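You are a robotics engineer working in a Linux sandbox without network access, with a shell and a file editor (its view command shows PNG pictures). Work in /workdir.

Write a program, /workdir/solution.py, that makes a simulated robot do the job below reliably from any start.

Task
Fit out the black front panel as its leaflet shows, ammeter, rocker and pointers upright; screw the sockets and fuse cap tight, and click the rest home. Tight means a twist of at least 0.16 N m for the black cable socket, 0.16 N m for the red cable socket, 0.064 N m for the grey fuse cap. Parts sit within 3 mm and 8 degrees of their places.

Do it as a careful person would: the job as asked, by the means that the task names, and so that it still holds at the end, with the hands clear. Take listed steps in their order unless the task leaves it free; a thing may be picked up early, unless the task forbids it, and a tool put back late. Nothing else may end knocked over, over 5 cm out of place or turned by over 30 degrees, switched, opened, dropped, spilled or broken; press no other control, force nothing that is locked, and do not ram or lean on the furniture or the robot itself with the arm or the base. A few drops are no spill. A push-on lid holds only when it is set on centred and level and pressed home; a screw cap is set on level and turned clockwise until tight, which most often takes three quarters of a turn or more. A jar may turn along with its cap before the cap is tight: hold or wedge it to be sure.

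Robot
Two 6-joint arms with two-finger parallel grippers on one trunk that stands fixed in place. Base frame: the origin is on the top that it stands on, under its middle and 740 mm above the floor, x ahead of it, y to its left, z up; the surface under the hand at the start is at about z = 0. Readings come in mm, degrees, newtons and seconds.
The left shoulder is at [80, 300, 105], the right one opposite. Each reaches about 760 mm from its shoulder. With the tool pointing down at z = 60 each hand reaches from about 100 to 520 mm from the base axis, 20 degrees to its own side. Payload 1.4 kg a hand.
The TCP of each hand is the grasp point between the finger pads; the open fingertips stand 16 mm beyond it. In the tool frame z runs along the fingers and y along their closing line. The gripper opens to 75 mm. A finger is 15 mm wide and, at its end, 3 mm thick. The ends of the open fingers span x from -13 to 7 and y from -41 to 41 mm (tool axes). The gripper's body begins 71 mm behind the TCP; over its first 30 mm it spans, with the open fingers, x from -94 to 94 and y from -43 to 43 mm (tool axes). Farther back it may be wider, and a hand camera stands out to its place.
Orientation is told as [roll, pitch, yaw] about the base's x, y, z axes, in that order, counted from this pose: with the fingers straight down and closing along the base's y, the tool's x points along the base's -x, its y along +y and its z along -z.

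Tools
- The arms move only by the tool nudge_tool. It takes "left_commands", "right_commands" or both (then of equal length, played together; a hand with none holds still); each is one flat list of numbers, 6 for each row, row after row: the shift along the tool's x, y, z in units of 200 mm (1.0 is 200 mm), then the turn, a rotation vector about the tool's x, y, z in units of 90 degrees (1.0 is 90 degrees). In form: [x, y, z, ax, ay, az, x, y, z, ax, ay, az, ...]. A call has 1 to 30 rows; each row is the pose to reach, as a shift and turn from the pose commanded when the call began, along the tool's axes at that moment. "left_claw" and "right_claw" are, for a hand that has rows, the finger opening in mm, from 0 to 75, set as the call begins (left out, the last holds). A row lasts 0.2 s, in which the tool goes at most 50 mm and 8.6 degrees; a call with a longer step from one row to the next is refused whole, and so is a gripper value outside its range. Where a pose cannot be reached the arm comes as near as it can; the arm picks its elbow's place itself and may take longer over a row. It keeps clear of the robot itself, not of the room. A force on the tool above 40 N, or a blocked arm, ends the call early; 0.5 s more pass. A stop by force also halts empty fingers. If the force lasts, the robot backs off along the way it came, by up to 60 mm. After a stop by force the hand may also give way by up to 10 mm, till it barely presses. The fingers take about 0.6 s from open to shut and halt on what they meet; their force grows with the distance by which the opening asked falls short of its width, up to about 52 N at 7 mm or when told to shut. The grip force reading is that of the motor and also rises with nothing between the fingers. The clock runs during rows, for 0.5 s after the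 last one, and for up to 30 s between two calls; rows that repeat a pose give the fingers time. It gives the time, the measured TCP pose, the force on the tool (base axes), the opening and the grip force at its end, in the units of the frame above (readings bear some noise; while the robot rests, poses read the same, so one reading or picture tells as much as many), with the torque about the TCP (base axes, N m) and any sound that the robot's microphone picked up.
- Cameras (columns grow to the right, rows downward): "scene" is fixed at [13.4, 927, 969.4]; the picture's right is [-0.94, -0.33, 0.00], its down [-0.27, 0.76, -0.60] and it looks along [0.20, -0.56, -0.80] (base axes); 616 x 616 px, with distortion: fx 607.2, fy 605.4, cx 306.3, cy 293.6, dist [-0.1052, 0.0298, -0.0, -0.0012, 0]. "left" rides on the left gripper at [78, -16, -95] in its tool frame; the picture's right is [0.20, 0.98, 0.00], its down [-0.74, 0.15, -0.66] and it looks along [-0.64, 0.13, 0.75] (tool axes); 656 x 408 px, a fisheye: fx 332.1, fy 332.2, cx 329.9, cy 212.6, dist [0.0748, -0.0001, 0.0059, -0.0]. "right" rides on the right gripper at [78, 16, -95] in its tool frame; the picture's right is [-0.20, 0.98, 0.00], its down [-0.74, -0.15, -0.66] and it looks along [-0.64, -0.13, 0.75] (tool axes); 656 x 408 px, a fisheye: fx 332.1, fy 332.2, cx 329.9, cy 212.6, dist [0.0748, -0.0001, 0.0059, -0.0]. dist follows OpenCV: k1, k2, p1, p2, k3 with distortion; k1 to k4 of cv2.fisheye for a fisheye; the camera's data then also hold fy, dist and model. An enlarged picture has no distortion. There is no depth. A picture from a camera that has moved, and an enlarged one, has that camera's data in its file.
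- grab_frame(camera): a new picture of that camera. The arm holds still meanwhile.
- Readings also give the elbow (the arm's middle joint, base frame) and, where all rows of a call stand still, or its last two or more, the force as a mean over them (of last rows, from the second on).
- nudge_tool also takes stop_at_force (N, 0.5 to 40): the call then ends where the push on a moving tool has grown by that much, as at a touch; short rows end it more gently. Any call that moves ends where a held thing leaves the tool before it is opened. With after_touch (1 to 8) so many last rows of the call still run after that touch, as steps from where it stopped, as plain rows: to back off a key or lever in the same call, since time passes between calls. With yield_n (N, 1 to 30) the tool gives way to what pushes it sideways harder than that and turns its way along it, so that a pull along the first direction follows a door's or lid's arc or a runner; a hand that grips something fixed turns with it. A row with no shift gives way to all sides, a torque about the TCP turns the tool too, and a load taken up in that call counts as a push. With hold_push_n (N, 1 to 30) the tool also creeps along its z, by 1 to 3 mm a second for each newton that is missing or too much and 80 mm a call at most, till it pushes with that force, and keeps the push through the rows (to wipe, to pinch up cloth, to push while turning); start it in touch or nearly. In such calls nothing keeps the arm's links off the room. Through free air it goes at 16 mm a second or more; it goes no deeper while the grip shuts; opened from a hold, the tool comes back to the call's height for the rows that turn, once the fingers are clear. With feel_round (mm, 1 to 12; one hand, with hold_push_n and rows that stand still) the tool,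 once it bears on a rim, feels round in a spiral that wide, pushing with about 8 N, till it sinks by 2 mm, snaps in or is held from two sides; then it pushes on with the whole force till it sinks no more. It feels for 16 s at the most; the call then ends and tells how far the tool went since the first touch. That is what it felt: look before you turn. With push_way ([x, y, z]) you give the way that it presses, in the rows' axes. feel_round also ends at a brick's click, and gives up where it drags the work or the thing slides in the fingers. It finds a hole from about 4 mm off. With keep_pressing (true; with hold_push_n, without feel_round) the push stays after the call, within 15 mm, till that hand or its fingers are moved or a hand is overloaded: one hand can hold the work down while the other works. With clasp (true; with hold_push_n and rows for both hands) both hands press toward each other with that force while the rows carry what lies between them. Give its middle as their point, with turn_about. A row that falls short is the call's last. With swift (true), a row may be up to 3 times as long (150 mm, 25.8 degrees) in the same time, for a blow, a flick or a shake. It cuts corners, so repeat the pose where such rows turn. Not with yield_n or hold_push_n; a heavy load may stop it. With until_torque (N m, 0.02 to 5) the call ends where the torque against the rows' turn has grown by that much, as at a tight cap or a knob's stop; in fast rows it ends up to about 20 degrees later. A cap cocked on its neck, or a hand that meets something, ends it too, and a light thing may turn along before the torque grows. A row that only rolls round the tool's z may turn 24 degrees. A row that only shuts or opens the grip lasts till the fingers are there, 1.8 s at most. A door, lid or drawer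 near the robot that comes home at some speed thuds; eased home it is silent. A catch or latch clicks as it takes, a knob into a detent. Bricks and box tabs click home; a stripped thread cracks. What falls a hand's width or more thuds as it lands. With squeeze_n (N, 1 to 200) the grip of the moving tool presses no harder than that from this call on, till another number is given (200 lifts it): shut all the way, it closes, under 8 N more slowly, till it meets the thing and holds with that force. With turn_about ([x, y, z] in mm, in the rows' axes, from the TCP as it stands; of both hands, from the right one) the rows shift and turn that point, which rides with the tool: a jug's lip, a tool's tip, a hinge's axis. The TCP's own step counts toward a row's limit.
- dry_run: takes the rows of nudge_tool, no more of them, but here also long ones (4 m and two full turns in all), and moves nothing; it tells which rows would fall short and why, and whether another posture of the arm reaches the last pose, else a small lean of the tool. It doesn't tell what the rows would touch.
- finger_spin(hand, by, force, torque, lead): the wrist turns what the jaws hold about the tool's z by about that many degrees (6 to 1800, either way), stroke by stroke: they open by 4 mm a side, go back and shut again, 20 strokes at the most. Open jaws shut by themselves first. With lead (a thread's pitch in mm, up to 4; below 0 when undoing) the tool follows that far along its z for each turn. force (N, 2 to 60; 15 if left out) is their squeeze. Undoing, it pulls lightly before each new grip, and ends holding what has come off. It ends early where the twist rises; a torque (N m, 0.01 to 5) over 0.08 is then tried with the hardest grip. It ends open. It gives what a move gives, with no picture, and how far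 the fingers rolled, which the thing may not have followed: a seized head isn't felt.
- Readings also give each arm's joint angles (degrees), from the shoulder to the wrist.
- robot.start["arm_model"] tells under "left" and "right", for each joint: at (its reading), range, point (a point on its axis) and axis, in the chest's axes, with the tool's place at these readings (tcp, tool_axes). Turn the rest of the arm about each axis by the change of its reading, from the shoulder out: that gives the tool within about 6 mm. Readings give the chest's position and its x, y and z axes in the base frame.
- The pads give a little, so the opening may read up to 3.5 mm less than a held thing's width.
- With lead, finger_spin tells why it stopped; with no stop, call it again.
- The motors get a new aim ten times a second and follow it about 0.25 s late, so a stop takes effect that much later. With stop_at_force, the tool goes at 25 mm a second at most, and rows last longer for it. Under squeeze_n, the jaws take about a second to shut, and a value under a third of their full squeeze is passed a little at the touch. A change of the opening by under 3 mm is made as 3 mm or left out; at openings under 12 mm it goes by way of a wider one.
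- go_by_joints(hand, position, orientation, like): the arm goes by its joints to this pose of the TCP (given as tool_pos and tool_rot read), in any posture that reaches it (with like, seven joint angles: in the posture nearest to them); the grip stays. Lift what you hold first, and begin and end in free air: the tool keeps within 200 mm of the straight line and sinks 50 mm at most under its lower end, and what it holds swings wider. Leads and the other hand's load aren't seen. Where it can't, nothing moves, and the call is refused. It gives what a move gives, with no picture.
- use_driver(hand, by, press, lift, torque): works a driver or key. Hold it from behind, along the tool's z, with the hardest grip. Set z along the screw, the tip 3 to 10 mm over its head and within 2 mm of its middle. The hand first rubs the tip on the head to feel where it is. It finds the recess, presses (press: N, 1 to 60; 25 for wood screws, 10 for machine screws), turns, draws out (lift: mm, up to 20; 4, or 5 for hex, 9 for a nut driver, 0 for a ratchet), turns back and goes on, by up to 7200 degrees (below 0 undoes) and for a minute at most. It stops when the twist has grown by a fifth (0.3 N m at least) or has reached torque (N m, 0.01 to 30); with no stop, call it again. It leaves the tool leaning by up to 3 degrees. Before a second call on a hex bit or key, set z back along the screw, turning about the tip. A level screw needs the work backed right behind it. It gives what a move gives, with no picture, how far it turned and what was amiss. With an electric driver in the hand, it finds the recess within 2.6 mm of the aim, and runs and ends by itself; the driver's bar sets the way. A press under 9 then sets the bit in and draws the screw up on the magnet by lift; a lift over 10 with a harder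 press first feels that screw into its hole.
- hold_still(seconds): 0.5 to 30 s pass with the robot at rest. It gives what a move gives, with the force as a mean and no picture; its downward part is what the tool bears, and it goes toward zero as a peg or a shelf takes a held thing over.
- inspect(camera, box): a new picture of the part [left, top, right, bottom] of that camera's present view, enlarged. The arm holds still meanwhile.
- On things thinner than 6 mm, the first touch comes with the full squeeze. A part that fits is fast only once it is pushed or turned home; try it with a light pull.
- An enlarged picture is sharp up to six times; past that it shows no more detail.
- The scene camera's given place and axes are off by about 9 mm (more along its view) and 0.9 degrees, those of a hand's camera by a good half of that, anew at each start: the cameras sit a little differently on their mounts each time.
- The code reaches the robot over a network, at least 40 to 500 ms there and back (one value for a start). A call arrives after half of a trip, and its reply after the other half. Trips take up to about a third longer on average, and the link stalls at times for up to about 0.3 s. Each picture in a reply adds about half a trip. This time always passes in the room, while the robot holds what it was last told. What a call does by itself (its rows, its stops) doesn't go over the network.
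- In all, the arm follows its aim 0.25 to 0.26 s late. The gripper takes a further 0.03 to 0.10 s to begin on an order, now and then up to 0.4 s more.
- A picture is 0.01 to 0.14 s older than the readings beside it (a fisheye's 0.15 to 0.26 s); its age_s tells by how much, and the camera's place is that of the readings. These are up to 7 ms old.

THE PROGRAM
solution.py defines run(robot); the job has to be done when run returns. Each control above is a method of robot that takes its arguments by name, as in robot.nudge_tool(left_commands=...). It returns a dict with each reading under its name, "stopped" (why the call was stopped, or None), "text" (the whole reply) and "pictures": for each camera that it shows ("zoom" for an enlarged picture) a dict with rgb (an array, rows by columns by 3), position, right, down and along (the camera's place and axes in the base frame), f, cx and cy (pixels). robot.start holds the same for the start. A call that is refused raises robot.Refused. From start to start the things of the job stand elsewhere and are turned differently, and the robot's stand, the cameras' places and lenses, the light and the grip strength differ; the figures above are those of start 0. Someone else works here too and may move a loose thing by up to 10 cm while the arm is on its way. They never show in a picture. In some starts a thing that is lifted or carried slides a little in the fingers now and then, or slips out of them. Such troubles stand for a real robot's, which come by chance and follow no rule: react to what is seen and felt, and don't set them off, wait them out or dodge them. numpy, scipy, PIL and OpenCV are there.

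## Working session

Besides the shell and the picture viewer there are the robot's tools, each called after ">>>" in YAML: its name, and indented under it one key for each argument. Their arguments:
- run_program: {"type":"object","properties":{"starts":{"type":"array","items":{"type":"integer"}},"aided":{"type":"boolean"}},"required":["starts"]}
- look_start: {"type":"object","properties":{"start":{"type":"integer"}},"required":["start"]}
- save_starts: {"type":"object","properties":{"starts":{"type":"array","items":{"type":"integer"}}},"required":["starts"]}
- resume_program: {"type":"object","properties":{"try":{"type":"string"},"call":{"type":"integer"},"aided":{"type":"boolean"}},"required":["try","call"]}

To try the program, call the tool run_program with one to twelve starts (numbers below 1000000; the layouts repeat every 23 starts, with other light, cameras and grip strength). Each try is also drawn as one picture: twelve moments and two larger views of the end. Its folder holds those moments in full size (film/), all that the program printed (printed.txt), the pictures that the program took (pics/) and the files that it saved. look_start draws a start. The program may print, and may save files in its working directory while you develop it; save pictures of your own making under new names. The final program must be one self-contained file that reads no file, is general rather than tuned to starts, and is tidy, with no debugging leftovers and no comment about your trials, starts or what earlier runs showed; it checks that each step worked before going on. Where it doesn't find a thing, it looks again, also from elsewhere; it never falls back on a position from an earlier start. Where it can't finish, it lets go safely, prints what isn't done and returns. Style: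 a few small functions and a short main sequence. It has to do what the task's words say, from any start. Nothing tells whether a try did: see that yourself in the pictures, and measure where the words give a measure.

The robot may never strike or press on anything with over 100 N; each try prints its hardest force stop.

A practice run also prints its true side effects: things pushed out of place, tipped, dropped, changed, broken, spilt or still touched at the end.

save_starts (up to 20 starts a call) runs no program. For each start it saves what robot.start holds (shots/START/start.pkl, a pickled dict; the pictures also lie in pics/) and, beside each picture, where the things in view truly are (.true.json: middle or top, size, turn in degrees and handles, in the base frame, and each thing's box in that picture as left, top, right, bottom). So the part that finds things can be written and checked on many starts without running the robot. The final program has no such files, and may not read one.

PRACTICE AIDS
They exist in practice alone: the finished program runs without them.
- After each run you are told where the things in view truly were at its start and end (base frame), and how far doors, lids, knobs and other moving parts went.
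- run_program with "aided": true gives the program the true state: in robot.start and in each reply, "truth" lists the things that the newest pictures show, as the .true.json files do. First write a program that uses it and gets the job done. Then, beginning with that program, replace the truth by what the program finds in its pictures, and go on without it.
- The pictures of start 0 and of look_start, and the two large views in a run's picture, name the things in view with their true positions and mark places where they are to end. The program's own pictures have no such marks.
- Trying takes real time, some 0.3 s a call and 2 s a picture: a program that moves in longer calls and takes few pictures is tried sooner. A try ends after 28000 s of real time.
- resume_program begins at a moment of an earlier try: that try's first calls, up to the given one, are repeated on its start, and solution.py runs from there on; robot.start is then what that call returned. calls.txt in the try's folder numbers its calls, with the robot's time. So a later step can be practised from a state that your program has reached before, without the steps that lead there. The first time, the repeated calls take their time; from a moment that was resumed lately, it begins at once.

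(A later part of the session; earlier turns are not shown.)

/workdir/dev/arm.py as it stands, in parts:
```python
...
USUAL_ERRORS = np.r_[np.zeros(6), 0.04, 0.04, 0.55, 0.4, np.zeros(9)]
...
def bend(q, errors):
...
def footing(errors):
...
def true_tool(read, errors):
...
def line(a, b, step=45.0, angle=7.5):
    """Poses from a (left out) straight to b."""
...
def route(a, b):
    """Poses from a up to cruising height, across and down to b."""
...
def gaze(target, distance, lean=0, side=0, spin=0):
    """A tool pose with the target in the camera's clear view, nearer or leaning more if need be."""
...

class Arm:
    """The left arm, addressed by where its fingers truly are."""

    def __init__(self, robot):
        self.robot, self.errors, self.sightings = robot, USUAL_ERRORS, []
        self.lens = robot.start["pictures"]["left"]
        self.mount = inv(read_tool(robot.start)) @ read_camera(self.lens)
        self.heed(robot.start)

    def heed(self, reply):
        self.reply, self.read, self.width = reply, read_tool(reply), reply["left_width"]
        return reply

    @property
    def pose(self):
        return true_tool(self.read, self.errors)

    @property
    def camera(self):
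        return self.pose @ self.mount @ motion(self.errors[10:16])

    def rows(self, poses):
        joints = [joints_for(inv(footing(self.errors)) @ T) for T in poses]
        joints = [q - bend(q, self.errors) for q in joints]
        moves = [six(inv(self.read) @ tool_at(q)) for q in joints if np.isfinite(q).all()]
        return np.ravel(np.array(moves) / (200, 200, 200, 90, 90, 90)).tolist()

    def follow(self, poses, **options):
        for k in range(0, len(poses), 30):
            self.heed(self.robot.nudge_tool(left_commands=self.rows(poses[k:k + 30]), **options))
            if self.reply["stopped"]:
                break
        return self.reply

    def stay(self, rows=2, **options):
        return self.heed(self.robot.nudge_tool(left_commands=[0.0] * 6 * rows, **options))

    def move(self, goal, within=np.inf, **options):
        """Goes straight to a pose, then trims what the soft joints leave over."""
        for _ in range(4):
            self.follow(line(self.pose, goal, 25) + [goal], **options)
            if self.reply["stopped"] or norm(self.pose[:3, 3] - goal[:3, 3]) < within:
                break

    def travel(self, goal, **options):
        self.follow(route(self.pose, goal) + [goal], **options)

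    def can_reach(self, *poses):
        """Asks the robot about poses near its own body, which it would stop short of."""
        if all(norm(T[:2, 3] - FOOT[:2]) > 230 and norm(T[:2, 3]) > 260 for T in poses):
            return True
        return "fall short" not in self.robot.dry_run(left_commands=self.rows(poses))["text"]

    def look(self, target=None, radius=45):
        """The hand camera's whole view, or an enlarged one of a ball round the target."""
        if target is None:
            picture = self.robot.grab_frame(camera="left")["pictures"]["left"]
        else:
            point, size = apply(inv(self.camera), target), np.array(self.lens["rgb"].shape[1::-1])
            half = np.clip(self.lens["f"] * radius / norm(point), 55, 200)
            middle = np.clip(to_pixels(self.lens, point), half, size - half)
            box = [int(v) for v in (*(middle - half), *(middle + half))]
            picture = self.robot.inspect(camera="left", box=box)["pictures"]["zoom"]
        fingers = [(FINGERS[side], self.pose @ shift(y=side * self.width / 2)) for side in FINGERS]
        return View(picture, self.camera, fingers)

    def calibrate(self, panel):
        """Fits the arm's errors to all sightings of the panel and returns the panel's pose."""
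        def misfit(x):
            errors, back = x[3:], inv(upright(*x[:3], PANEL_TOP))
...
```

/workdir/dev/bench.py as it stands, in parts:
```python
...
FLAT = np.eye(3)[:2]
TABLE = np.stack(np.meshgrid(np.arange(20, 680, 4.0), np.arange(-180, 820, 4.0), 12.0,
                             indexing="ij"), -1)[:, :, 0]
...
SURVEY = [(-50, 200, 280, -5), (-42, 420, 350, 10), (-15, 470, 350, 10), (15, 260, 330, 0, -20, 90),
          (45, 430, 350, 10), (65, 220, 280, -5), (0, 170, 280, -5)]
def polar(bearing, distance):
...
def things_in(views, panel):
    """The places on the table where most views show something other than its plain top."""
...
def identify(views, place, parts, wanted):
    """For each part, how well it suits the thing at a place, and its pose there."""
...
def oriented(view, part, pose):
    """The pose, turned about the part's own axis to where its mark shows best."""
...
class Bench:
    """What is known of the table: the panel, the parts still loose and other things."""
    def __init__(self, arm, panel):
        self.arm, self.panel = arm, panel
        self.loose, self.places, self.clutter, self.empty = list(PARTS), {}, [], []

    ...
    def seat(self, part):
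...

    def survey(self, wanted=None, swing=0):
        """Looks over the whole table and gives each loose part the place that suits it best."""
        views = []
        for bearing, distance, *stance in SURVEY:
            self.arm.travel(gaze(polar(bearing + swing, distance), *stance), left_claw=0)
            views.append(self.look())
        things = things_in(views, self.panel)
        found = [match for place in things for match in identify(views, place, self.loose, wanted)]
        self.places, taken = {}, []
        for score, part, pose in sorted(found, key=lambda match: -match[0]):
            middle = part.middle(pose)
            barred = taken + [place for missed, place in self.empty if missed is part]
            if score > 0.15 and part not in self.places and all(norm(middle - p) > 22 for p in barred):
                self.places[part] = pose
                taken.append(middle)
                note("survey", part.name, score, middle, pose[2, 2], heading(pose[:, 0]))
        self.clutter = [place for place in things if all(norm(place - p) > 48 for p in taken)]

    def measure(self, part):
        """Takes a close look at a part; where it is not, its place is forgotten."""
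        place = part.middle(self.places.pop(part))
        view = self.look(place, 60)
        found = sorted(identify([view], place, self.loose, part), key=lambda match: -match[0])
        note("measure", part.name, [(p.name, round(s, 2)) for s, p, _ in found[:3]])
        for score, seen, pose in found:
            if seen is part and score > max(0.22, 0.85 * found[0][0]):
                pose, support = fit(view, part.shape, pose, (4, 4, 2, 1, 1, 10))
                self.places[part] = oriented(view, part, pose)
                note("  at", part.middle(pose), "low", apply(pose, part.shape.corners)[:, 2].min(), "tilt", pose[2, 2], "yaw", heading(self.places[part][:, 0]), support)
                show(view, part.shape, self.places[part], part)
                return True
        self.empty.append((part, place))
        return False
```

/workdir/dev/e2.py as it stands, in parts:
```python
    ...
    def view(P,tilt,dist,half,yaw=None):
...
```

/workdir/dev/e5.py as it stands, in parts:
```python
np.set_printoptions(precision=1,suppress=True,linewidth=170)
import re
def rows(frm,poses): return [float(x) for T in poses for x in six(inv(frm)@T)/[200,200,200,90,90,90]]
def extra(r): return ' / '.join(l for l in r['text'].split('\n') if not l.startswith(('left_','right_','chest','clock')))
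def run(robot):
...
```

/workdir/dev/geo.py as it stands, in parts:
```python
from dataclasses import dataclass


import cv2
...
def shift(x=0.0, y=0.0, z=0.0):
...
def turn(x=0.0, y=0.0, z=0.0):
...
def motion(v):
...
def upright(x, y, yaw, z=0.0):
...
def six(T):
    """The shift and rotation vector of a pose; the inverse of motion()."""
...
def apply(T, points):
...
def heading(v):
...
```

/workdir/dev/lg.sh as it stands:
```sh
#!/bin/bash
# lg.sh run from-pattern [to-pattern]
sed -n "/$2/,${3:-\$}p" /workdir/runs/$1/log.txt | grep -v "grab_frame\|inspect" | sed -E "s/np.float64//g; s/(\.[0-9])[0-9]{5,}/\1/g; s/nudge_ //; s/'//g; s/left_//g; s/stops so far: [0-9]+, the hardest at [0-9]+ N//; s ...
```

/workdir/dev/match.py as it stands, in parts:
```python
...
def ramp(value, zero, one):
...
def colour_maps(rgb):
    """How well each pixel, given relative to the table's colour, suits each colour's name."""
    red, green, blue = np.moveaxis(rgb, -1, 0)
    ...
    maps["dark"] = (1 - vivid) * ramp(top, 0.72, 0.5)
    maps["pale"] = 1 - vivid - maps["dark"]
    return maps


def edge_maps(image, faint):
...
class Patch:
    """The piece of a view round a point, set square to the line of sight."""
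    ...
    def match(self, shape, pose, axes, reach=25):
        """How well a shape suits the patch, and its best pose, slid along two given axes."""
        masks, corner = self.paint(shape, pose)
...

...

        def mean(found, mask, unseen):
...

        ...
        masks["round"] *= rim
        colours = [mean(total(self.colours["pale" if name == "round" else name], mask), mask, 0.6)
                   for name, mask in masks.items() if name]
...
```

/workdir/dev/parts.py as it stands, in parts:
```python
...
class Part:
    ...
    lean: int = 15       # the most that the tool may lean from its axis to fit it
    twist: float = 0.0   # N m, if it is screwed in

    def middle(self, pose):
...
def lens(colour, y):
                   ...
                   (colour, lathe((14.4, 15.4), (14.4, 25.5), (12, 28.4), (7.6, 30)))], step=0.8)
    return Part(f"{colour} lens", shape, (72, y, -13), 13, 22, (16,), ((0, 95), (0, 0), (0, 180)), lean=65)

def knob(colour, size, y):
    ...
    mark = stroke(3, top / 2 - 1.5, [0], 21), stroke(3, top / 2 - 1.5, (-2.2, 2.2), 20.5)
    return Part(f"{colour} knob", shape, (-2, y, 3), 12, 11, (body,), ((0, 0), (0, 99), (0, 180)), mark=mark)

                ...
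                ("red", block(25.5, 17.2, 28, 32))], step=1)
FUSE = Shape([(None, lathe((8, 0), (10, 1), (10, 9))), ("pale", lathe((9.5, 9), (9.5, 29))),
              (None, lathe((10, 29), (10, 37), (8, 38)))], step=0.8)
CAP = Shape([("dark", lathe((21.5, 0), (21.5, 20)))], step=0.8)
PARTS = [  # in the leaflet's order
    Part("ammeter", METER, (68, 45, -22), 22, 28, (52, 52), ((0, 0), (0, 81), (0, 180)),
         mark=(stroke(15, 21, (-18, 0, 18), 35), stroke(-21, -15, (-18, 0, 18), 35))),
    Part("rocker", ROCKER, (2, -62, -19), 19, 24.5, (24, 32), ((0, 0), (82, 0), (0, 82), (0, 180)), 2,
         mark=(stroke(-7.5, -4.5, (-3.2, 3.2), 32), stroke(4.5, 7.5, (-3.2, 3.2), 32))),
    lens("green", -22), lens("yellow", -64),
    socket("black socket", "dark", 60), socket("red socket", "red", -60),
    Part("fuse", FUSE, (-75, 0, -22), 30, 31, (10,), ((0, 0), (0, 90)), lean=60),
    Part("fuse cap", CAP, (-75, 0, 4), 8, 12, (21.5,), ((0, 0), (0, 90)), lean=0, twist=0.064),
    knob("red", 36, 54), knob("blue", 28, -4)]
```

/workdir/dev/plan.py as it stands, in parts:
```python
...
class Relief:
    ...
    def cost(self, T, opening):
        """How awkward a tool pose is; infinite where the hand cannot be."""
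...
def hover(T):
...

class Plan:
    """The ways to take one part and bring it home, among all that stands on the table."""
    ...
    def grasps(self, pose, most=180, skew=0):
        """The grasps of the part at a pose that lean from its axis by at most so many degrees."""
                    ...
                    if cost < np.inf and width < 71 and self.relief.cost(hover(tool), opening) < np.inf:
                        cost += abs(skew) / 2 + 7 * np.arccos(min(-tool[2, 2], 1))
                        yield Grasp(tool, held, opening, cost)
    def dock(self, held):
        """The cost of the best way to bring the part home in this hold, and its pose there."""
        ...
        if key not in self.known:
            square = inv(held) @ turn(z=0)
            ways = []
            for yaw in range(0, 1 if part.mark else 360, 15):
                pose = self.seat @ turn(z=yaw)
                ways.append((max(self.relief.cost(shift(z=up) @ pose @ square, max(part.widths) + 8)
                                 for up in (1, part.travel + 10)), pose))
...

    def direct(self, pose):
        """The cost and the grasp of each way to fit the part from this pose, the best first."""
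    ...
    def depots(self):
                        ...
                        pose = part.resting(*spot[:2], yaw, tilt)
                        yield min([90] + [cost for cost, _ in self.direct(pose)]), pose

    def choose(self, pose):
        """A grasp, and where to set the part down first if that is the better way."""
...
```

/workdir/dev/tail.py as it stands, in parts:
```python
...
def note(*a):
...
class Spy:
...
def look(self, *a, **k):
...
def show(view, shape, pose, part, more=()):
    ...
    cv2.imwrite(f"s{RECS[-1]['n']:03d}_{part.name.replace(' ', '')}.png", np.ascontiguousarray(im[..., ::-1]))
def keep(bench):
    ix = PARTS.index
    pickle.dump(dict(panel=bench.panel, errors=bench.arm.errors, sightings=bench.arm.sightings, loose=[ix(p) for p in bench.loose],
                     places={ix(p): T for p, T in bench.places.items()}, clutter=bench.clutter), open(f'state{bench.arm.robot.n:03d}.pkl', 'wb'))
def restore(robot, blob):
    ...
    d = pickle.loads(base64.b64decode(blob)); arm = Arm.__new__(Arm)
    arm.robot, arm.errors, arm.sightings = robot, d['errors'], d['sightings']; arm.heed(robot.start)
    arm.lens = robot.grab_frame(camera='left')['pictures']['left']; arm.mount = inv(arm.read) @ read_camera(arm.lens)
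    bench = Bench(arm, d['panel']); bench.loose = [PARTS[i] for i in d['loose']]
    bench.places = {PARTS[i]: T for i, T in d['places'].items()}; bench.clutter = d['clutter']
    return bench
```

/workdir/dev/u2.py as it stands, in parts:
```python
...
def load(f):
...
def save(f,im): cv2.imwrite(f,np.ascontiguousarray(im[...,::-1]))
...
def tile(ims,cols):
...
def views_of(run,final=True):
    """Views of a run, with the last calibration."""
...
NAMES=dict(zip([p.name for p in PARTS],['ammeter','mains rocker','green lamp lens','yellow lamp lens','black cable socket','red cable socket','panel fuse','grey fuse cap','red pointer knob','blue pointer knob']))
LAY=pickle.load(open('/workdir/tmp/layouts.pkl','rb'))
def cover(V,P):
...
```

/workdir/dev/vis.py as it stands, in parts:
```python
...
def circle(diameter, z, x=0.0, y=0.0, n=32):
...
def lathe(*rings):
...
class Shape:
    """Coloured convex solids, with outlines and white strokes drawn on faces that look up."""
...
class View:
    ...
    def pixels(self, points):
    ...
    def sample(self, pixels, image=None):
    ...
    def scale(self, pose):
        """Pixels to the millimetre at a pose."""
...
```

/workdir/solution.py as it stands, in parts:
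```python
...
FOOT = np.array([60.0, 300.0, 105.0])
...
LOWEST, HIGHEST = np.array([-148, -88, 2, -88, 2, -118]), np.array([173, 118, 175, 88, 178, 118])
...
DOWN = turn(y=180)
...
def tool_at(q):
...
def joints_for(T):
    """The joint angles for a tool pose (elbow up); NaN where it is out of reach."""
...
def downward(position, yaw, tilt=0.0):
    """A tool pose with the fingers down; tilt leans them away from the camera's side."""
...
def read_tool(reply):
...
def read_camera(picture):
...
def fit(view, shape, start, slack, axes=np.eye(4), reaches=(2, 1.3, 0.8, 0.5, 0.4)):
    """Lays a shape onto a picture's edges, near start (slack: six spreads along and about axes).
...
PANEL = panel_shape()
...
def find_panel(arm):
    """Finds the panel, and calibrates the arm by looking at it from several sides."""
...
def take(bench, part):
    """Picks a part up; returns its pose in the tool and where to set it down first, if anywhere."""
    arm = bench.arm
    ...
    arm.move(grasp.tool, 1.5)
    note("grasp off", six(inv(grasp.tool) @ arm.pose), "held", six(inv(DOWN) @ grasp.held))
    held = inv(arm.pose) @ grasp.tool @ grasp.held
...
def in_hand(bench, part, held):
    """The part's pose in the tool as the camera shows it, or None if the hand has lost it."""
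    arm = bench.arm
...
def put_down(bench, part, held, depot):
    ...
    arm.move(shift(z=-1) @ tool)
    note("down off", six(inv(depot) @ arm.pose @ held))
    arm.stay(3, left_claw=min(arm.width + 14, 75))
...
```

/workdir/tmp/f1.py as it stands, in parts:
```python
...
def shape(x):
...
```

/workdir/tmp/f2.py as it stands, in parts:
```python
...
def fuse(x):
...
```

```bash
cd /workdir; dev/lg.sh $(ls runs | tail -1) "over"
```

```text
over [ 1.69 0.35 -8.35 -0.16 -0.12 0.05]
#6 2 t 128.7 [443.6 391.8 82.4] F [6.8 1.0 3.6] Tz -0.04 w 0.0 23.0 
touch [ 0.03 0.05 -2.55 -0.23 -0.43 0.06]
#7 8 {hold_push_n: 6} t 130.9 [442.9 391.8 81.7] F [2.9 0.8 6.8] Tz 0.0 w 0.0 23.0 
at [ 0.71 0.05 -2.05 -0.38 -1.03 0.07]
#8 8 {hold_push_n: 10} t 133.1 [442.5 391.8 81.2] F [2.5 0.3 10.3] Tz -0.03 w 0.0 22.9 
at [ 1.09 0.05 -1.76 -0.52 -1.64 0.08]
#9 8 {hold_push_n: 14} t 135.4 [441.8 392.2 80.5] F [2.3 -0.6 13.6] Tz 0.0 w 0.0 22.7 
at [ 1.77 0.48 -1.43 -0.73 -2.75 -0. ]
#10 8 {hold_push_n: 18} t 137.6 [441.3 392.3 79.4] F [0.8 -0.1 16.1] Tz 0.01 w 0.0 23.0 
at [ 2.25 0.57 -0.63 -1.05 -3.67 0. ]
#11 8 {hold_push_n: 22} t 139.8 [441.5 392.2 78.7] F [2.2 -0.8 20.9] Tz 0.01 w 0.0 23.1 heard: snap
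at [ 2.04 0.49 -0.24 -1.08 -4.56 -0.09]
#12 8 {hold_push_n: 26} t 142.1 [441.1 391.8 77.9] F [0.5 -1.2 24.7] Tz 0.02 w 0.0 23.0 
at [ 2.43 0.07 0.39 -1.23 -5.07 -0.09]
#13 8 {hold_push_n: 30} t 144.3 [439.5 391.9 75.8] F [-0.4 -1.4 29.0] Tz -0.01 w 0.0 22.9 
at [ 4.02 0.16 2.4 -1.41 -5.38 0. ]
#14 8 {hold_push_n: 30} t 146.6 [439.0 391.7 72.7] F [-1.6 -1.0 29.4] Tz 0.05 w 0.0 22.9 
at [ 4.49 -0.05 5.5 -1.41 -5.38 0. ]
#15 3 t 147.8 [444.2 392.5 81.3] F [0.4 -0.4 13.3] Tz -0.03 w 0.0 23.8 
#16 3 t 148.6 [444.3 392.5 81.3] F [0.0 -0.7 14.2] Tz 0.0 w 0.0 23.8 left hand out of reach approached as far as the arm can: row 1 (row 1: joint 4 at its end (1 is at the shoulder); short by 20.0 mm and 1.0 degrees)
#17 3 t 149.5 [444.2 392.5 81.4] F [1.3 -0.1 10.6] Tz 0.02 w 0.0 23.1 left hand out of reach approached as far as the arm can: row 1 (row 1: joint 4 at its end (1 is at the shoulder); short by 11.0 mm and 0.0 degrees)
#18 3 t 150.4 [444.1 392.0 81.4] F [5.3 1.1 8.5] Tz -0.04 w 0.0 23.0 left hand out of reach approached as far as the arm can: row 1 (row 1: joint 4 at its end (1 is at the shoulder); short by 11.0 mm and 0.0 degrees)
seen [ 1.11 0.46 1.03 -0.07 -0.25 -0.31] 0.66
```

```bash
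cd /workdir; cat > tmp/s2.py <<'EOF'
exec(open('/workdir/dev/u2.py').read())
ims=[];fuse=PARTS[6]
for s,tr in ((6,(412,187)),(15,(394,125)),(5,(238,98))):
    run=f'014_start{s}';P=pickle.load(open(f'runs/{run}/state031.pkl','rb'))['panel']
    V=cover([v for v in views_of(run) if v.n<=31],P);V=V[-7:]
    C=things_in(V,P);d=norm(C[:,:2]-tr,axis=1);print(s,len(C),C[d.argmin()],d.min())
    R=sorted([(round(float(sc),2),T[:2,3].round().tolist()) for c in C for sc,q,T in identify(V,c,[fuse],None)])[::-1];print(R[:5])
    for place in (np.r_[tr,15],np.r_[R[0][1],15]):
        def worth(view):
            ring = view.pixels(place + circle(40, 0, n=8))[None]
            return view.scale(shift(*place)) * (view.sample(ring, view.clear).mean() - 0.4)
        for v in sorted(V,key=worth)[:-4:-1]:
            p=Patch(v,place,50);print('   ',v.n,round(worth(v),2),round(p.match(fuse.shape,upright(*place[:2],0),FLAT)[0],2),end='')
            ims.append(cv2.resize(np.uint8(np.clip(p.rgb*170*(.5+.5*p.clear[...,None]),0,255)),(190,190),interpolation=cv2.INTER_CUBIC))
        print()
save('tmp/a.png',tile(ims,6))
EOF
python tmp/s2.py
```

```text
6 56 [404. 192.  12.] 9.433981132056603
[(0.26, [517.0, 181.0]), (0.24, [412.0, 189.0]), (0.23, [300.0, 258.0]), (0.2, [451.0, -211.0]), (0.17, [528.0, 40.0])]
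    22 0.71 0.3    20 0.57 0.29    18 0.49 0.24
    22 0.58 0.27    20 0.47 0.23    18 0.4 0.26
15 47 [388. 124.  12.] 6.082762530298219
[(0.19, [674.0, -39.0]), (0.19, [458.0, 93.0]), (0.17, [677.0, -39.0]), (0.17, [308.0, -87.0]), (0.16, [677.0, 458.0])]
    20 0.23 0.17    18 0.19 0.21    31 0.08 0.2
    22 0.38 0.3    20 0.35 0.08    31 0.28 0.29
5 58 [228. 104.  12.] 11.661903789690601
[(0.36, [234.0, 96.0]), (0.29, [553.0, 139.0]), (0.27, [234.0, 95.0]), (0.16, [410.0, 215.0]), (0.16, [320.0, -45.0])]
    31 0.64 0.39    18 0.03 0.13    27 -0.31 0.0
    31 0.64 0.41    18 -0.03 0.14    27 -0.31 0.0
```

View /workdir/tmp/a.png

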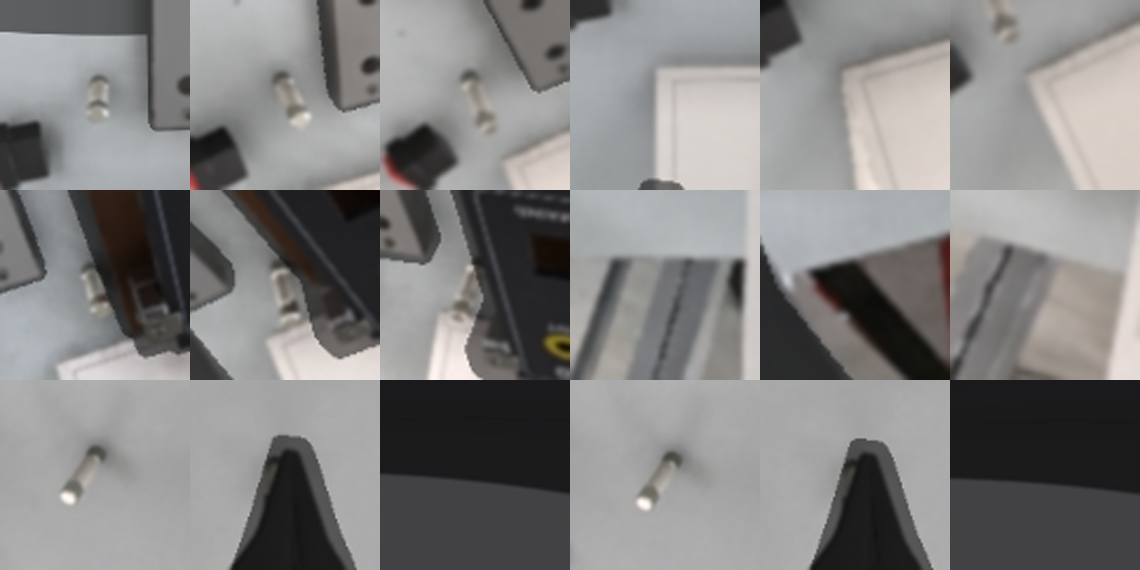

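```bash
cd /workdir; python - <<'EOF'
s=open('dev/match.py').read()
s=s.replace('''    maps["pale"] = 1 - vivid - maps["dark"]
''','''    maps["pale"] = 1 - vivid - maps["dark"]
    maps["metal"] = (1 - vivid) * ramp(top, 0.95, 0.82) * ramp(top, 0.2, 0.35)
    maps["round"] = maps["pale"] * ramp(top, 1.3, 1.15)
''').replace('self.colours["pale" if name == "round" else name]','self.colours[name]')
open('dev/match.py','w').write(s)
s=open('dev/parts.py').read()
s=s.replace('FUSE = Shape([(None,','FUSE = Shape([("metal",').replace('(None, lathe((10, 29), (10, 37), (8, 38)))','("metal", lathe((10, 29), (10, 37))), (None, lathe((10, 37), (8, 38)))')
open('dev/parts.py','w').write(s)
s=open('dev/bench.py').read()
s=s.replace("np.arange(20, 680, 4.0)","np.arange(20, 560, 4.0)")
open('dev/bench.py','w').write(s)
EOF
cat > tmp/s1.py <<'EOF'
exec(open('/workdir/dev/u2.py').read())
from scipy.linalg import orthogonal_procrustes
def frame(R,s):
    A=[];B=[]
    for p in PARTS:
        if NAMES[p.name] not in LAY[s]: continue
        tr=np.array(LAY[s][NAMES[p.name]]['centre'][:2]);r=[(sc,p.middle(T)[:2]) for sc,q,T in R if q is p and norm(p.middle(T)[:2]-tr)<35 and sc>.3]
        if r: A.append(tr);B.append(max(r,key=lambda x:x[0])[1])
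    A,B=np.array(A),np.array(B);M=orthogonal_procrustes(A-A.mean(0),B-B.mean(0))[0]
    return lambda x:(np.array(x[:2])-A.mean(0))@M+B.mean(0)
for run in sys.argv[1:]:
    s=int(run.split('start')[1])%23
    if run<'014':
        P=pickle.load(open(f'runs/{run}/cal.pkl','rb'))[0];P=upright(*P[:2,3],heading(P[:,0]),50);V=[v for v in views_of(run)[5*(s==19):] if 'dist' in v.lens]
    else:
        f=sorted(glob.glob(f'runs/{run}/state*.pkl'))[0];P=pickle.load(open(f,'rb'))['panel'];V=[v for v in views_of(run) if v.n<=int(f[-7:-4]) and v.width<5]
    cover(V,P);C=things_in(V,P);R=[r for c in C for r in identify(V,c,PARTS,False)];F=frame(R,s);o=[]
    for p in PARTS:
        if NAMES[p.name] not in LAY[s]: continue
        tr=F(LAY[s][NAMES[p.name]]['centre'])
        r=[(sc,norm(p.middle(T)[:2]-tr)) for sc,q,T in R if q is p]
        o.append(f"{p.name[:3]+p.name[-1]} {max([sc for sc,d in r if d<15],default=0):.2f}/{max([sc for sc,d in r if d>=15],default=0):.2f}")
    print(run,len(C),' '.join(o))
EOF
python tmp/s1.py 013_start8 013_start0 013_start19 014_start5 014_start6 014_start15
```

```text
013_start8 49 ammr 0.43/0.15 rocr 0.50/0.28 gres 0.45/0.00 yels 0.32/0.15 blat 0.52/0.14 redt 0.23/0.21 fuse 0.46/0.12 fusp 0.40/0.37 redb 0.57/0.16 blub 0.56/0.11
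013_start0 52 ammr 0.42/0.18 rocr 0.54/0.33 gres 0.37/0.00 yels 0.45/0.15 blat 0.33/0.18 redt 0.45/0.22 fuse 0.27/0.13 fusp 0.44/0.28 redb 0.57/0.27 blub 0.51/0.13
013_start19 42 ammr 0.27/0.27 rocr 0.40/0.31 gres 0.42/0.19 yels 0.44/0.19 blat 0.56/0.22 redt 0.49/0.22 fuse 0.32/0.18 fusp 0.37/0.28 redb 0.57/0.25 blub 0.56/0.24
014_start5 55 ammr 0.51/0.19 rocr 0.56/0.32 gres 0.30/0.20 yels 0.48/0.26 blat 0.54/0.22 redt 0.44/0.14 fuse 0.41/0.14 fusp 0.50/0.34 redb 0.53/0.15 blub 0.60/0.14
014_start6 50 ammr 0.51/0.32 rocr 0.50/0.24 gres 0.52/0.00 yels 0.47/0.21 blat 0.53/0.18 redt 0.44/0.21 fuse 0.25/0.23 fusp 0.48/0.27 redb 0.40/0.18 blub 0.55/0.10
014_start15 36 ammr 0.42/0.14 rocr 0.46/0.27 gres 0.43/0.12 yels 0.43/0.22 blat 0.54/0.19 redt 0.46/0.22 fuse 0.22/0.14 fusp 0.33/0.35 redb 0.53/0.19 blub 0.55/0.09
```

```bash
cd /workdir/dev; python - <<'EOF'
s=open('arm.py').read()
a=s.index('class Arm:'); b=s.index('    def can_reach')
s=s[:a]+'''class Arm:
    """The left arm, addressed by where its fingers truly are."""

    def __init__(self, robot):
        self.robot, self.errors, self.sightings, self.snaps = robot, USUAL_ERRORS, [], 0
        self.lens = robot.start["pictures"]["left"]
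        self.mount = inv(read_tool(robot.start)) @ read_camera(self.lens)
        self.heed(robot.start)

    def heed(self, reply):
        self.reply, self.width = reply, reply["left_width"]
        self.read = self.sent = read_tool(reply)
        self.snaps += len(re.findall("heard:.*(?:snap|click)", reply["text"]))
        return reply

    @property
    def pose(self):
        return true_tool(self.read, self.errors)

    @property
    def aim(self):
        """Where the tool would be if nothing held it up."""
        return true_tool(self.sent, self.errors)

    @property
    def camera(self):
        return self.pose @ self.mount @ motion(self.errors[10:16])

    def rows(self, poses):
        joints = [joints_for(inv(footing(self.errors)) @ T) for T in poses]
        joints = [np.clip(q - bend(q, self.errors), LOWEST + 1, HIGHEST - 1) for q in joints]
        moves = [six(inv(self.sent) @ tool_at(q)) for q in joints if np.isfinite(q).all()]
        return np.ravel(np.array(moves) / (200, 200, 200, 90, 90, 90)).tolist()

    def follow(self, poses, touching=False, **options):
        """Runs through poses. In touch the soft arm lags behind its aim, which is then kept."""
        for k in range(0, len(poses), 30):
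            rows, before = self.rows(poses[k:k + 30]), self.sent
            if self.heed(self.robot.nudge_tool(left_commands=rows, **options))["stopped"]:
                break
            if touching:
                self.sent = before @ motion(np.multiply(rows[-6:], (200, 200, 200, 90, 90, 90)))

    def slide(self, *stops, step=5, **options):
        """Goes slowly through poses, in touch with something."""
        poses = [T for a, b in zip([self.aim, *stops], stops) for T in line(a, b, step, 3)]
        self.follow(poses + poses[-1:], touching=True, **options)

    def grip(self, opening, **options):
        self.follow([self.aim] * 3, touching=True, left_claw=float(min(opening, 75)), **options)

    def move(self, goal, within=np.inf, **options):
        """Goes straight to a pose, then trims what the soft joints leave over."""
        for _ in range(3):
            self.follow(line(self.aim, goal, 25) + [goal], **options)
            if self.reply["stopped"] or norm(self.pose[:3, 3] - goal[:3, 3]) < within:
                break

    def travel(self, goal, **options):
        self.follow(route(self.aim, goal) + [goal], **options)

'''+s[b:]
open('arm.py','w').write(s)
s=open('geo.py').read()
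s=s.replace("from dataclasses import dataclass\n\n","import re\nfrom dataclasses import dataclass\n",1)
open('geo.py','w').write(s)

s=open('plan.py').read()
s=s.replace("cost += abs(skew) / 2 + 7","cost += 1.5 * abs(skew) + 7")
s=s.replace("""                        yield min([90] + [cost for cost, _ in self.direct(pose)]), pose
""","""                        rests = [cost for cost, _ in self.direct(pose)]
                        if max(tilt) and part.lean < 45:
                            rests += [20 + grasp.cost for grasp in self.grasps(pose, 50)]
                        yield min(rests, default=90), pose
""").replace("            square = inv(held) @ turn(z=0)\n","").replace("@ pose @ square","@ pose @ inv(held)")
s=s.replace('''    def direct(self, pose):''','''    def dip(self, home, held):
        """The direction, in the part's frame, in which its foot is best tipped up to enter."""
        angles = range(45, 360, 90) if len(self.part.widths) > 1 else range(0, 360, 30)
        rim = shift(z=self.part.travel) @ home
        return min(angles, key=lambda angle: self.relief.cost(
            rim @ tipped(angle, self.part.dip) @ inv(held), max(self.part.widths)))

    def press(self):
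        """The pose of the shut fingers on top of the part in its seat."""
        top = apply(self.seat, (0, 0, self.part.shape.corners[:, 2].max()))
        poses = [downward(top, heading(top - FOOT) + yaw, lean) @ shift(-6 * np.sign(lean), 0, -16)
                 for lean in (5, 10, 15, 20, 25, -10) for yaw in (0, 45, -45, 90, -90)]
        poses.sort(key=lambda T: self.relief.cost(shift(z=20) @ T, 0) + 8 * np.arccos(-T[2, 2]))
        return next((T for T in poses if self.arm.can_reach(T, shift(z=-30) @ T)), poses[0])

    def direct(self, pose):''').replace('''class Plan:''','''def tipped(angle, tilt):
    """A tilt that lifts the side that lies in the direction of an angle."""
    return turn(z=angle) @ turn(y=-tilt) @ turn(z=-angle)


class Plan:''')
s=s.replace("    def can_reach","    def can_reach")
open('plan.py','w').write(s)

s=open('parts.py').read()
s=s.replace('''    twist: float = 0.0 ''','''    dip: float = 9.0     # how far it is tilted to find its hole
    cup: bool = False    # it goes over its seat, not into it
    twist: float = 0.0 ''')
s=s.replace("(0, 180)), lean=65)","(0, 180)), lean=65, dip=12)").replace("(0, 180)), mark=mark)","(0, 180)), mark=mark, cup=True)").replace("lean=60)","lean=60, dip=12)").replace("lean=0, twist=0.064","lean=0, cup=True, twist=0.064")
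s=s.replace("(-18, 0, 18), 35))),","(-18, 0, 18), 35)), dip=7),")
open('parts.py','w').write(s)

s=open('bench.py').read()
a=s.index('    def survey(')
s=s[:a]+'''    def survey(self, wanted=None, swing=0):
        """Looks over the whole table and notes which part each thing on it may be."""
        views = []
        for bearing, distance, *stance in SURVEY:
            self.arm.travel(gaze(polar(bearing + swing, distance), *stance), left_claw=0)
            views.append(self.look())
        self.things, self.places = things_in(views, self.panel), {}
        self.guesses = [match for place in self.things for match in identify(views, place, self.loose, wanted)]
        self.assign()

    def assign(self):
        """Gives each loose part that has no place the best of the guesses left."""
        for score, part, pose in sorted(self.guesses, key=lambda match: -match[0]):
            taken = [p.middle(T) for p, T in self.places.items()]
            free = all(norm(part.middle(pose) - place) > 22 for place in taken)
            if score > 0.13 and free and part in self.loose and part not in self.places:
                self.places[part] = pose
                note("guess", part.name, score, part.middle(pose), pose[2, 2], heading(pose[:, 0]))
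        taken = [p.middle(T) for p, T in self.places.items()]
        self.things = [place for place in self.things if all(norm(place - p) > 48 for p in taken)]

    def measure(self, part):
        """Takes a close look at a part; where it is not, that place is given up."""
        place = part.middle(self.places.pop(part))
        self.guesses = [(score, p, T) for score, p, T in self.guesses
                        if p is not part or norm(p.middle(T) - place) > 25]
        view = self.look(place, 60)
        found = sorted(identify([view], place, self.loose, part), key=lambda match: -match[0])
        note("measure", part.name, [(p.name, round(s, 2)) for s, p, _ in found[:3]])
        for score, seen, pose in found:
            if seen is part and score > max(0.25, 0.85 * found[0][0]):
                pose, support = fit(view, part.shape, pose, (4, 4, 0.7, 1, 1, 10))
                self.places[part] = oriented(view, part, pose)
                note("  at", part.middle(pose), "low", apply(pose, part.shape.corners)[:, 2].min(), "tilt", pose[2, 2], "yaw", heading(self.places[part][:, 0]), support)
                show(view, part.shape, self.places[part], part)
                return True
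        return False

    def find(self, part):
        """Looks at the places where a part may be, and over the whole table when they run out."""
        for swing in (None, 0, 12, -12):
            if swing is not None:
                self.survey(part, swing)
            for _ in range(3):
                if part in self.places:
                    self.arm.travel(gaze(part.middle(self.places[part]), 230), left_claw=75)
                    if self.measure(part):
                        return True
                    self.assign()
        return False
'''
s=s.replace("self.loose, self.places, self.clutter, self.empty = list(PARTS), {}, [], []","self.loose, self.places, self.things, self.guesses = list(PARTS), {}, [], []")
open('bench.py','w').write(s)
s=open('plan.py').read().replace("bench.clutter","bench.things");open('plan.py','w').write(s)
s=open('tail.py').read().replace("clutter=bench.clutter","clutter=bench.things, guesses=[(a, ix(p), T) for a, p, T in bench.guesses], **more").replace("def keep(bench)","def keep(bench, **more)").replace("bench.clutter = d['clutter']","bench.things = d['clutter']; bench.more = d; arm.snaps = 0\n    bench.guesses = [(a, PARTS[i], T) for a, i, T in d.get('guesses', [])]")
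s=s.replace("arm.robot, arm.errors, arm.sightings = robot","arm.snaps = 0; arm.robot, arm.errors, arm.sightings = robot")
open('tail.py','w').write(s)
EOF
cat > job.py <<'EOF'
# ---------------------------------------------------------------- handling the parts


def take(bench, part):
    """Picks a part up; returns its pose in the tool and where to set it down first, if anywhere."""
    arm = bench.arm
    for looks in range(4):
        grasp, depot = Plan(bench, part).choose(bench.places[part])
        if grasp is None:
            return None, None
        off = six(inv(arm.pose) @ hover(grasp.tool))
        if looks and norm(off[:3]) < 25 and norm(off[3:]) < 20:
            break
        arm.travel(hover(grasp.tool), left_claw=grasp.opening)
        if not bench.measure(part):
            return None, None
    arm.move(grasp.tool @ shift(z=-22), 2.5, left_claw=grasp.opening)
    arm.move(grasp.tool, 1.5)
    note("grasp off", six(inv(grasp.tool) @ arm.pose), "held", six(inv(DOWN) @ grasp.held))
    held = inv(arm.pose) @ grasp.tool @ grasp.held
    arm.grip(0, squeeze_n=40)
    arm.move(shift(z=35) @ arm.pose)
    held = in_hand(bench, part, shift(y=-apply(held, (0, 0, part.grip))[1]) @ held)
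    return held, depot


def in_hand(bench, part, held):
    """The part's pose in the tool as the camera shows it, or None if the hand has lost it."""
    arm = bench.arm
    if arm.width < 5:
        return None
    pose = arm.pose @ held
    view = arm.look(part.middle(pose), 60)
    pose, support = fit(view, part.shape, pose, (2, 2, 1, 2, 4, 2), arm.pose, (3, 2, 1.3, 0.8, 0.5, 0.4))
    note("in hand", six(inv(held) @ inv(arm.pose) @ pose), support)
    show(view, part.shape, pose, part)
    return inv(arm.pose) @ pose


def let_go(arm):
    """Eases any push, opens the fingers and draws them back."""
    arm.slide(arm.pose)
    arm.grip(arm.width + 12)
    arm.move(hover(arm.pose), 8)


def put_down(bench, part, held, depot):
    arm, tool = bench.arm, depot @ inv(held)
    arm.travel(shift(z=20) @ tool)
    arm.move(shift(z=6) @ tool, 2)
    arm.slide(shift(z=-4) @ tool)
    note("down off", six(inv(depot) @ arm.pose @ held))
    bench.places[part] = depot
    let_go(arm)


def bring(bench, part, held):
    """Holds the part over its seat; returns its pose when home and its pose in the tool."""
    arm = bench.arm
    _, home = Plan(bench, part).dock(held)
    arm.travel(shift(z=part.travel + 14) @ home @ inv(held))
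    held = in_hand(bench, part, held)
    if held is None:
        return None, None
    view = arm.look()
    view.screens.append((part.shape, arm.pose @ held))
    panel, support = fit(view, PANEL, bench.panel, (2, 2, 2, 0.5, 0.5, 0.5), reaches=(3, 2, 1.5, 1, 0.5, 0.5))
    note("local", apply(inv(bench.panel) @ panel, part.seat) - part.seat, six(inv(bench.panel) @ panel)[3:], support)
    return panel @ inv(bench.panel) @ home, held


def slip_in(bench, part, home, held):
    """Dips one edge of the part in, draws it to the wall, rights it and lets it sink; returns how deep."""
    arm, rim = bench.arm, shift(z=part.travel) @ home
    angle = Plan(bench, part).dip(home, held)
    way = (rim @ turn(z=angle))[:3, 0] * (-1 if part.cup else 1)
    aside = 3.5 if len(part.widths) > 1 else 2.0

    def at(out, up, tilt):
        return shift(*way * out) @ shift(z=up) @ rim @ tipped(angle, tilt) @ inv(held)

    def where(s): note(s, angle, six(inv(rim) @ arm.pose @ held))
    arm.move(at(aside, 7, part.dip), 1.0)
    where("above")
    arm.slide(at(aside, -7, part.dip))
    where("dipped")
    arm.slide(at(-7, -7, part.dip))
    where("dragged")
    arm.slide(at(-6, -8, 0))
    where("righted")
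    arm.slide(at(0, -part.travel - 6, 0))
    where("sunk")
    return (rim - arm.pose @ held)[2, 3]


def press(bench, part):
    arm, tool = bench.arm, Plan(bench, part).press()
    arm.travel(shift(z=22) @ tool, left_claw=0)
    arm.move(shift(z=10) @ tool, 1.5)
    arm.slide(shift(z=-7) @ tool)
    note("touch", six(inv(tool) @ arm.pose))
    arm.follow(line(arm.aim, shift(z=-90) @ tool, 6), True, stop_at_force=24)
    note("pressed", six(inv(tool) @ arm.pose))
    arm.move(shift(z=30) @ tool, 8)


def screw(bench, part, home, held):
    arm = bench.arm
    for _ in range(3):
        arm.heed(arm.robot.finger_spin(hand="left", by=720, force=25, torque=1.3 * part.twist, lead=2))
        note("spun", six(inv(home) @ arm.pose @ held))
        if arm.reply["stopped"]:
            break
    arm.move(hover(arm.pose), 8)
EOF
cat > e7.py <<'EOF'
def job(bench, parts):
    arm = bench.arm
    for part in parts:
        note('=====', part.name); keep(bench)
        for _ in range(5):
            if not bench.find(part): held = None; break
            held, depot = take(bench, part)
            if held is None: continue
            if depot is not None: put_down(bench, part, held, depot); held = None; continue
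            home, held = bring(bench, part, held)
            if held is not None: break
        if held is None: continue
        keep(bench, home=home, held=held); snaps = arm.snaps
        for _ in range(3):
            if slip_in(bench, part, home, held) > 4: break
            arm.look(part.middle(arm.pose @ held), 50)
            arm.move(shift(z=part.travel + 10) @ home @ inv(held)); held = in_hand(bench, part, held)
        keep(bench, home=home, held=held)
        if part.twist: screw(bench, part, home, held)
        else: let_go(arm)
        def seen():
            view = arm.look(part.middle(home), 50)
            pose, sup = fit(view, part.shape, home, (1, 1, 5, 2, 2, 3), reaches=(4, 3, 2, 1, .5, .4)); note('seen', six(inv(home) @ pose), sup); show(view, part.shape, pose, part)
        seen(); bench.places.pop(part, None)
        if not part.twist and arm.snaps == snaps: press(bench, part); seen()
        bench.loose.remove(part)
def run(robot):
    robot = Spy(robot); arm = Arm(robot)
    panel = find_panel(arm); note('PANEL', six(panel), arm.errors)
    bench = Bench(arm, panel); bench.survey(); keep(bench)
    job(bench, PARTS)
    arm.travel(gaze(panel[:3, 3], 230, 15), left_claw=75); arm.look(); arm.look(panel[:3, 3], 130)
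EOF
./build.sh geo kin vis models parts match arm panel bench plan job tail e7; python -m pyflakes ../solution.py 2>/dev/null || python -c "import ast;ast.parse(open('/workdir/solution.py').read())"
```

```text
(no output)
```

>>> run_program:
  starts: [6,5,15]

```text
start 6: the program ran to its end; ended at 1397 s after 503 calls; force stops 1, the hardest at 42 N; side effects: none; picture: runs/019_start6/film.png
truly, at the start (base frame, mm): panel fuse middle [423.0, 182.0, 19.0], turned 101.0 degrees; ammeter middle [413.0, 582.0, 18.0], turned -57.0 degrees; mains rocker middle [460.0, 133.0, 12.0], turned 96.0 degrees; green lamp lens middle [170.0, 205.0, 8.0], turned 74.0 degrees; yellow lamp lens middle [327.0, 118.0, 8.0], turned -8.0 degrees; black cable socket middle [273.0, 544.0, 17.0], turned 150.0 degrees; red cable socket middle [295.0, 191.0, 17.0], turned -76.0 degrees; grey fuse cap middle [396.0, 657.0, 10.0], turned 169.0 degrees; red pointer knob middle [442.0, 662.0, 11.0], turned -91.0 degrees; blue pointer knob middle [172.0, 365.0, 11.0], turned -169.0 degrees; red scrap tray middle [350.0, -390.0, 15.0], turned -90.0 degrees; red guard knob middle [270.0, -285.0, 9.0], turned 180.0 degrees; clear roller guard middle [265.0, -165.0, 6.0], turned -90.0 degrees; drive leaflet middle [629.0, -175.0, 133.0], turned -90.0 degrees; yellow roller knob middle [390.0, -5.0, 9.0], turned 180.0 degrees; worn drive roller middle [460.0, -5.0, 6.0], turned -90.0 degrees
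truly, at the end (base frame, mm): panel fuse middle [423.0, 182.0, 19.0], turned 101.0 degrees; ammeter middle [443.0, 445.0, 46.0], turned -89.0 degrees; mains rocker middle [374.0, 338.0, 58.0], turned -90.0 degrees; green lamp lens middle [447.0, 378.0, 53.0], turned 162.0 degrees; yellow lamp lens middle [442.0, 330.0, 58.0], turned 100.0 degrees; black cable socket middle [300.0, 460.0, 54.0], turned -117.0 degrees; red cable socket middle [300.0, 340.0, 52.0], turned 25.0 degrees; grey fuse cap middle [311.0, 419.0, 61.0], turned -10.0 degrees; red pointer knob middle [373.0, 454.0, 63.0], turned -96.0 degrees; blue pointer knob middle [373.0, 396.0, 63.0], turned -90.0 degrees; red scrap tray middle [350.0, -390.0, 15.0], turned -90.0 degrees; red guard knob middle [270.0, -285.0, 9.0], turned 180.0 degrees; clear roller guard middle [265.0, -165.0, 6.0], turned -90.0 degrees; drive leaflet middle [629.0, -175.0, 133.0], turned -90.0 degrees; panel leaflet middle [618.0, 377.0, 133.0], turned -91.0 degrees; yellow roller knob middle [390.0, -5.0, 9.0], turned 180.0 degrees

start 5: the program ran to its end; ended at 1355 s after 416 calls; force stops 0; side effects: none; picture: runs/019_start5/film.png
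truly, at the start (base frame, mm): ammeter middle [411.0, 520.0, 18.0], turned -119.0 degrees; mains rocker middle [412.0, 22.0, 12.0], turned 61.0 degrees; green lamp lens middle [384.0, 215.0, 8.0], turned -121.0 degrees; yellow lamp lens middle [256.0, 199.0, 8.0], turned 88.0 degrees; black cable socket middle [150.0, 494.0, 17.0], turned 100.0 degrees; red cable socket middle [215.0, 257.0, 17.0], turned -114.0 degrees; grey fuse cap middle [269.0, 556.0, 10.0], turned 68.0 degrees; red pointer knob middle [218.0, 344.0, 11.0], turned -173.0 degrees; blue pointer knob middle [416.0, 114.0, 11.0], turned 34.0 degrees; red guard knob middle [270.0, -335.0, 9.0], turned 180.0 degrees; red scrap tray middle [350.0, -440.0, 15.0], turned -90.0 degrees; clear roller guard middle [265.0, -215.0, 6.0], turned -90.0 degrees; panel leaflet middle [620.0, 352.0, 133.0], turned -90.0 degrees; drive leaflet middle [629.0, -225.0, 133.0], turned -90.0 degrees; yellow roller knob middle [390.0, -55.0, 9.0], turned 180.0 degrees; worn drive roller middle [460.0, -55.0, 6.0], turned -90.0 degrees
truly, at the end (base frame, mm): ammeter middle [443.0, 395.0, 46.0], turned -90.0 degrees; mains rocker middle [377.0, 288.0, 49.0], turned -90.0 degrees; green lamp lens middle [384.0, 215.0, 8.0], turned -121.0 degrees; yellow lamp lens middle [447.0, 286.0, 56.0], turned 153.0 degrees; black cable socket middle [300.0, 410.0, 53.0], turned 105.0 degrees; red cable socket middle [300.0, 290.0, 53.0], turned -14.0 degrees; grey fuse cap middle [300.0, 350.0, 70.0], turned 136.0 degrees; red pointer knob middle [373.0, 404.0, 63.0], turned -98.0 degrees; blue pointer knob middle [373.0, 346.0, 63.0], turned -95.0 degrees; red guard knob middle [270.0, -335.0, 9.0], turned 180.0 degrees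; red scrap tray middle [350.0, -440.0, 15.0], turned -90.0 degrees; clear roller guard middle [265.0, -215.0, 6.0], turned -90.0 degrees; drive leaflet middle [629.0, -225.0, 133.0], turned -90.0 degrees; yellow roller knob middle [390.0, -55.0, 9.0], turned 180.0 degrees; worn drive roller middle [460.0, -55.0, 6.0], turned -90.0 degrees; new drive roller middle [300.0, -55.0, 6.0], turned -65.0 degrees

start 15: the program ran to its end; ended at 1003 s after 520 calls; force stops 2, the hardest at 41 N; side effects: fp lens yellow on the floor; picture: runs/019_start15/film.png
truly, at the start (base frame, mm): panel fuse middle [410.0, 123.0, 19.0], turned 26.0 degrees; ammeter middle [335.0, 408.0, 18.0], turned -72.0 degrees; mains rocker middle [310.0, -105.0, 12.0], turned -169.0 degrees; green lamp lens middle [381.0, 10.0, 8.0], turned -136.0 degrees; yellow lamp lens middle [194.0, 78.0, 8.0], turned -17.0 degrees; black cable socket middle [269.0, 493.0, 17.0], turned 139.0 degrees; red cable socket middle [447.0, 14.0, 17.0], turned -54.0 degrees; grey fuse cap middle [216.0, 548.0, 10.0], turned -100.0 degrees; red pointer knob middle [224.0, 430.0, 11.0], turned 14.0 degrees; blue pointer knob middle [271.0, -39.0, 11.0], turned -102.0 degrees; panel leaflet middle [558.0, 298.0, 133.0], turned -89.0 degrees; drive leaflet middle [579.0, -325.0, 133.0], turned -90.0 degrees; worn drive roller middle [410.0, -155.0, 6.0], turned -90.0 degrees; yellow roller knob middle [340.0, -155.0, 9.0], turned 180.0 degrees; clear roller guard middle [215.0, -315.0, 6.0], turned -90.0 degrees; new drive roller middle [250.0, -155.0, 6.0], turned -65.0 degrees
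truly, at the end (base frame, mm): ammeter middle [393.0, 295.0, 58.0], turned -90.0 degrees; mains rocker middle [326.0, 192.0, 62.0], turned -91.0 degrees; green lamp lens middle [397.0, 228.0, 53.0], turned 176.0 degrees; black cable socket middle [310.0, 554.0, 17.0], turned 153.0 degrees; red cable socket middle [489.0, -4.0, 17.0], turned -75.0 degrees; grey fuse cap middle [250.0, 250.0, 68.0], turned 117.0 degrees; red pointer knob middle [323.0, 304.0, 63.0], turned -83.0 degrees; blue pointer knob middle [323.0, 246.0, 63.0], turned -99.0 degrees; drive leaflet middle [579.0, -325.0, 133.0], turned -90.0 degrees; worn drive roller middle [410.0, -155.0, 6.0], turned -90.0 degrees; yellow roller knob middle [340.0, -155.0, 9.0], turned 180.0 degrees; clear roller guard middle [215.0, -315.0, 6.0], turned -90.0 degrees; new drive roller middle [250.0, -155.0, 6.0], turned -65.0 degrees; red guard knob middle [220.0, -435.0, 9.0], turned 180.0 degrees; panel leaflet middle [558.0, 298.0, 133.0], turned -89.0 degrees; red scrap tray middle [300.0, -540.0, 15.0], turned -90.0 degrees
```

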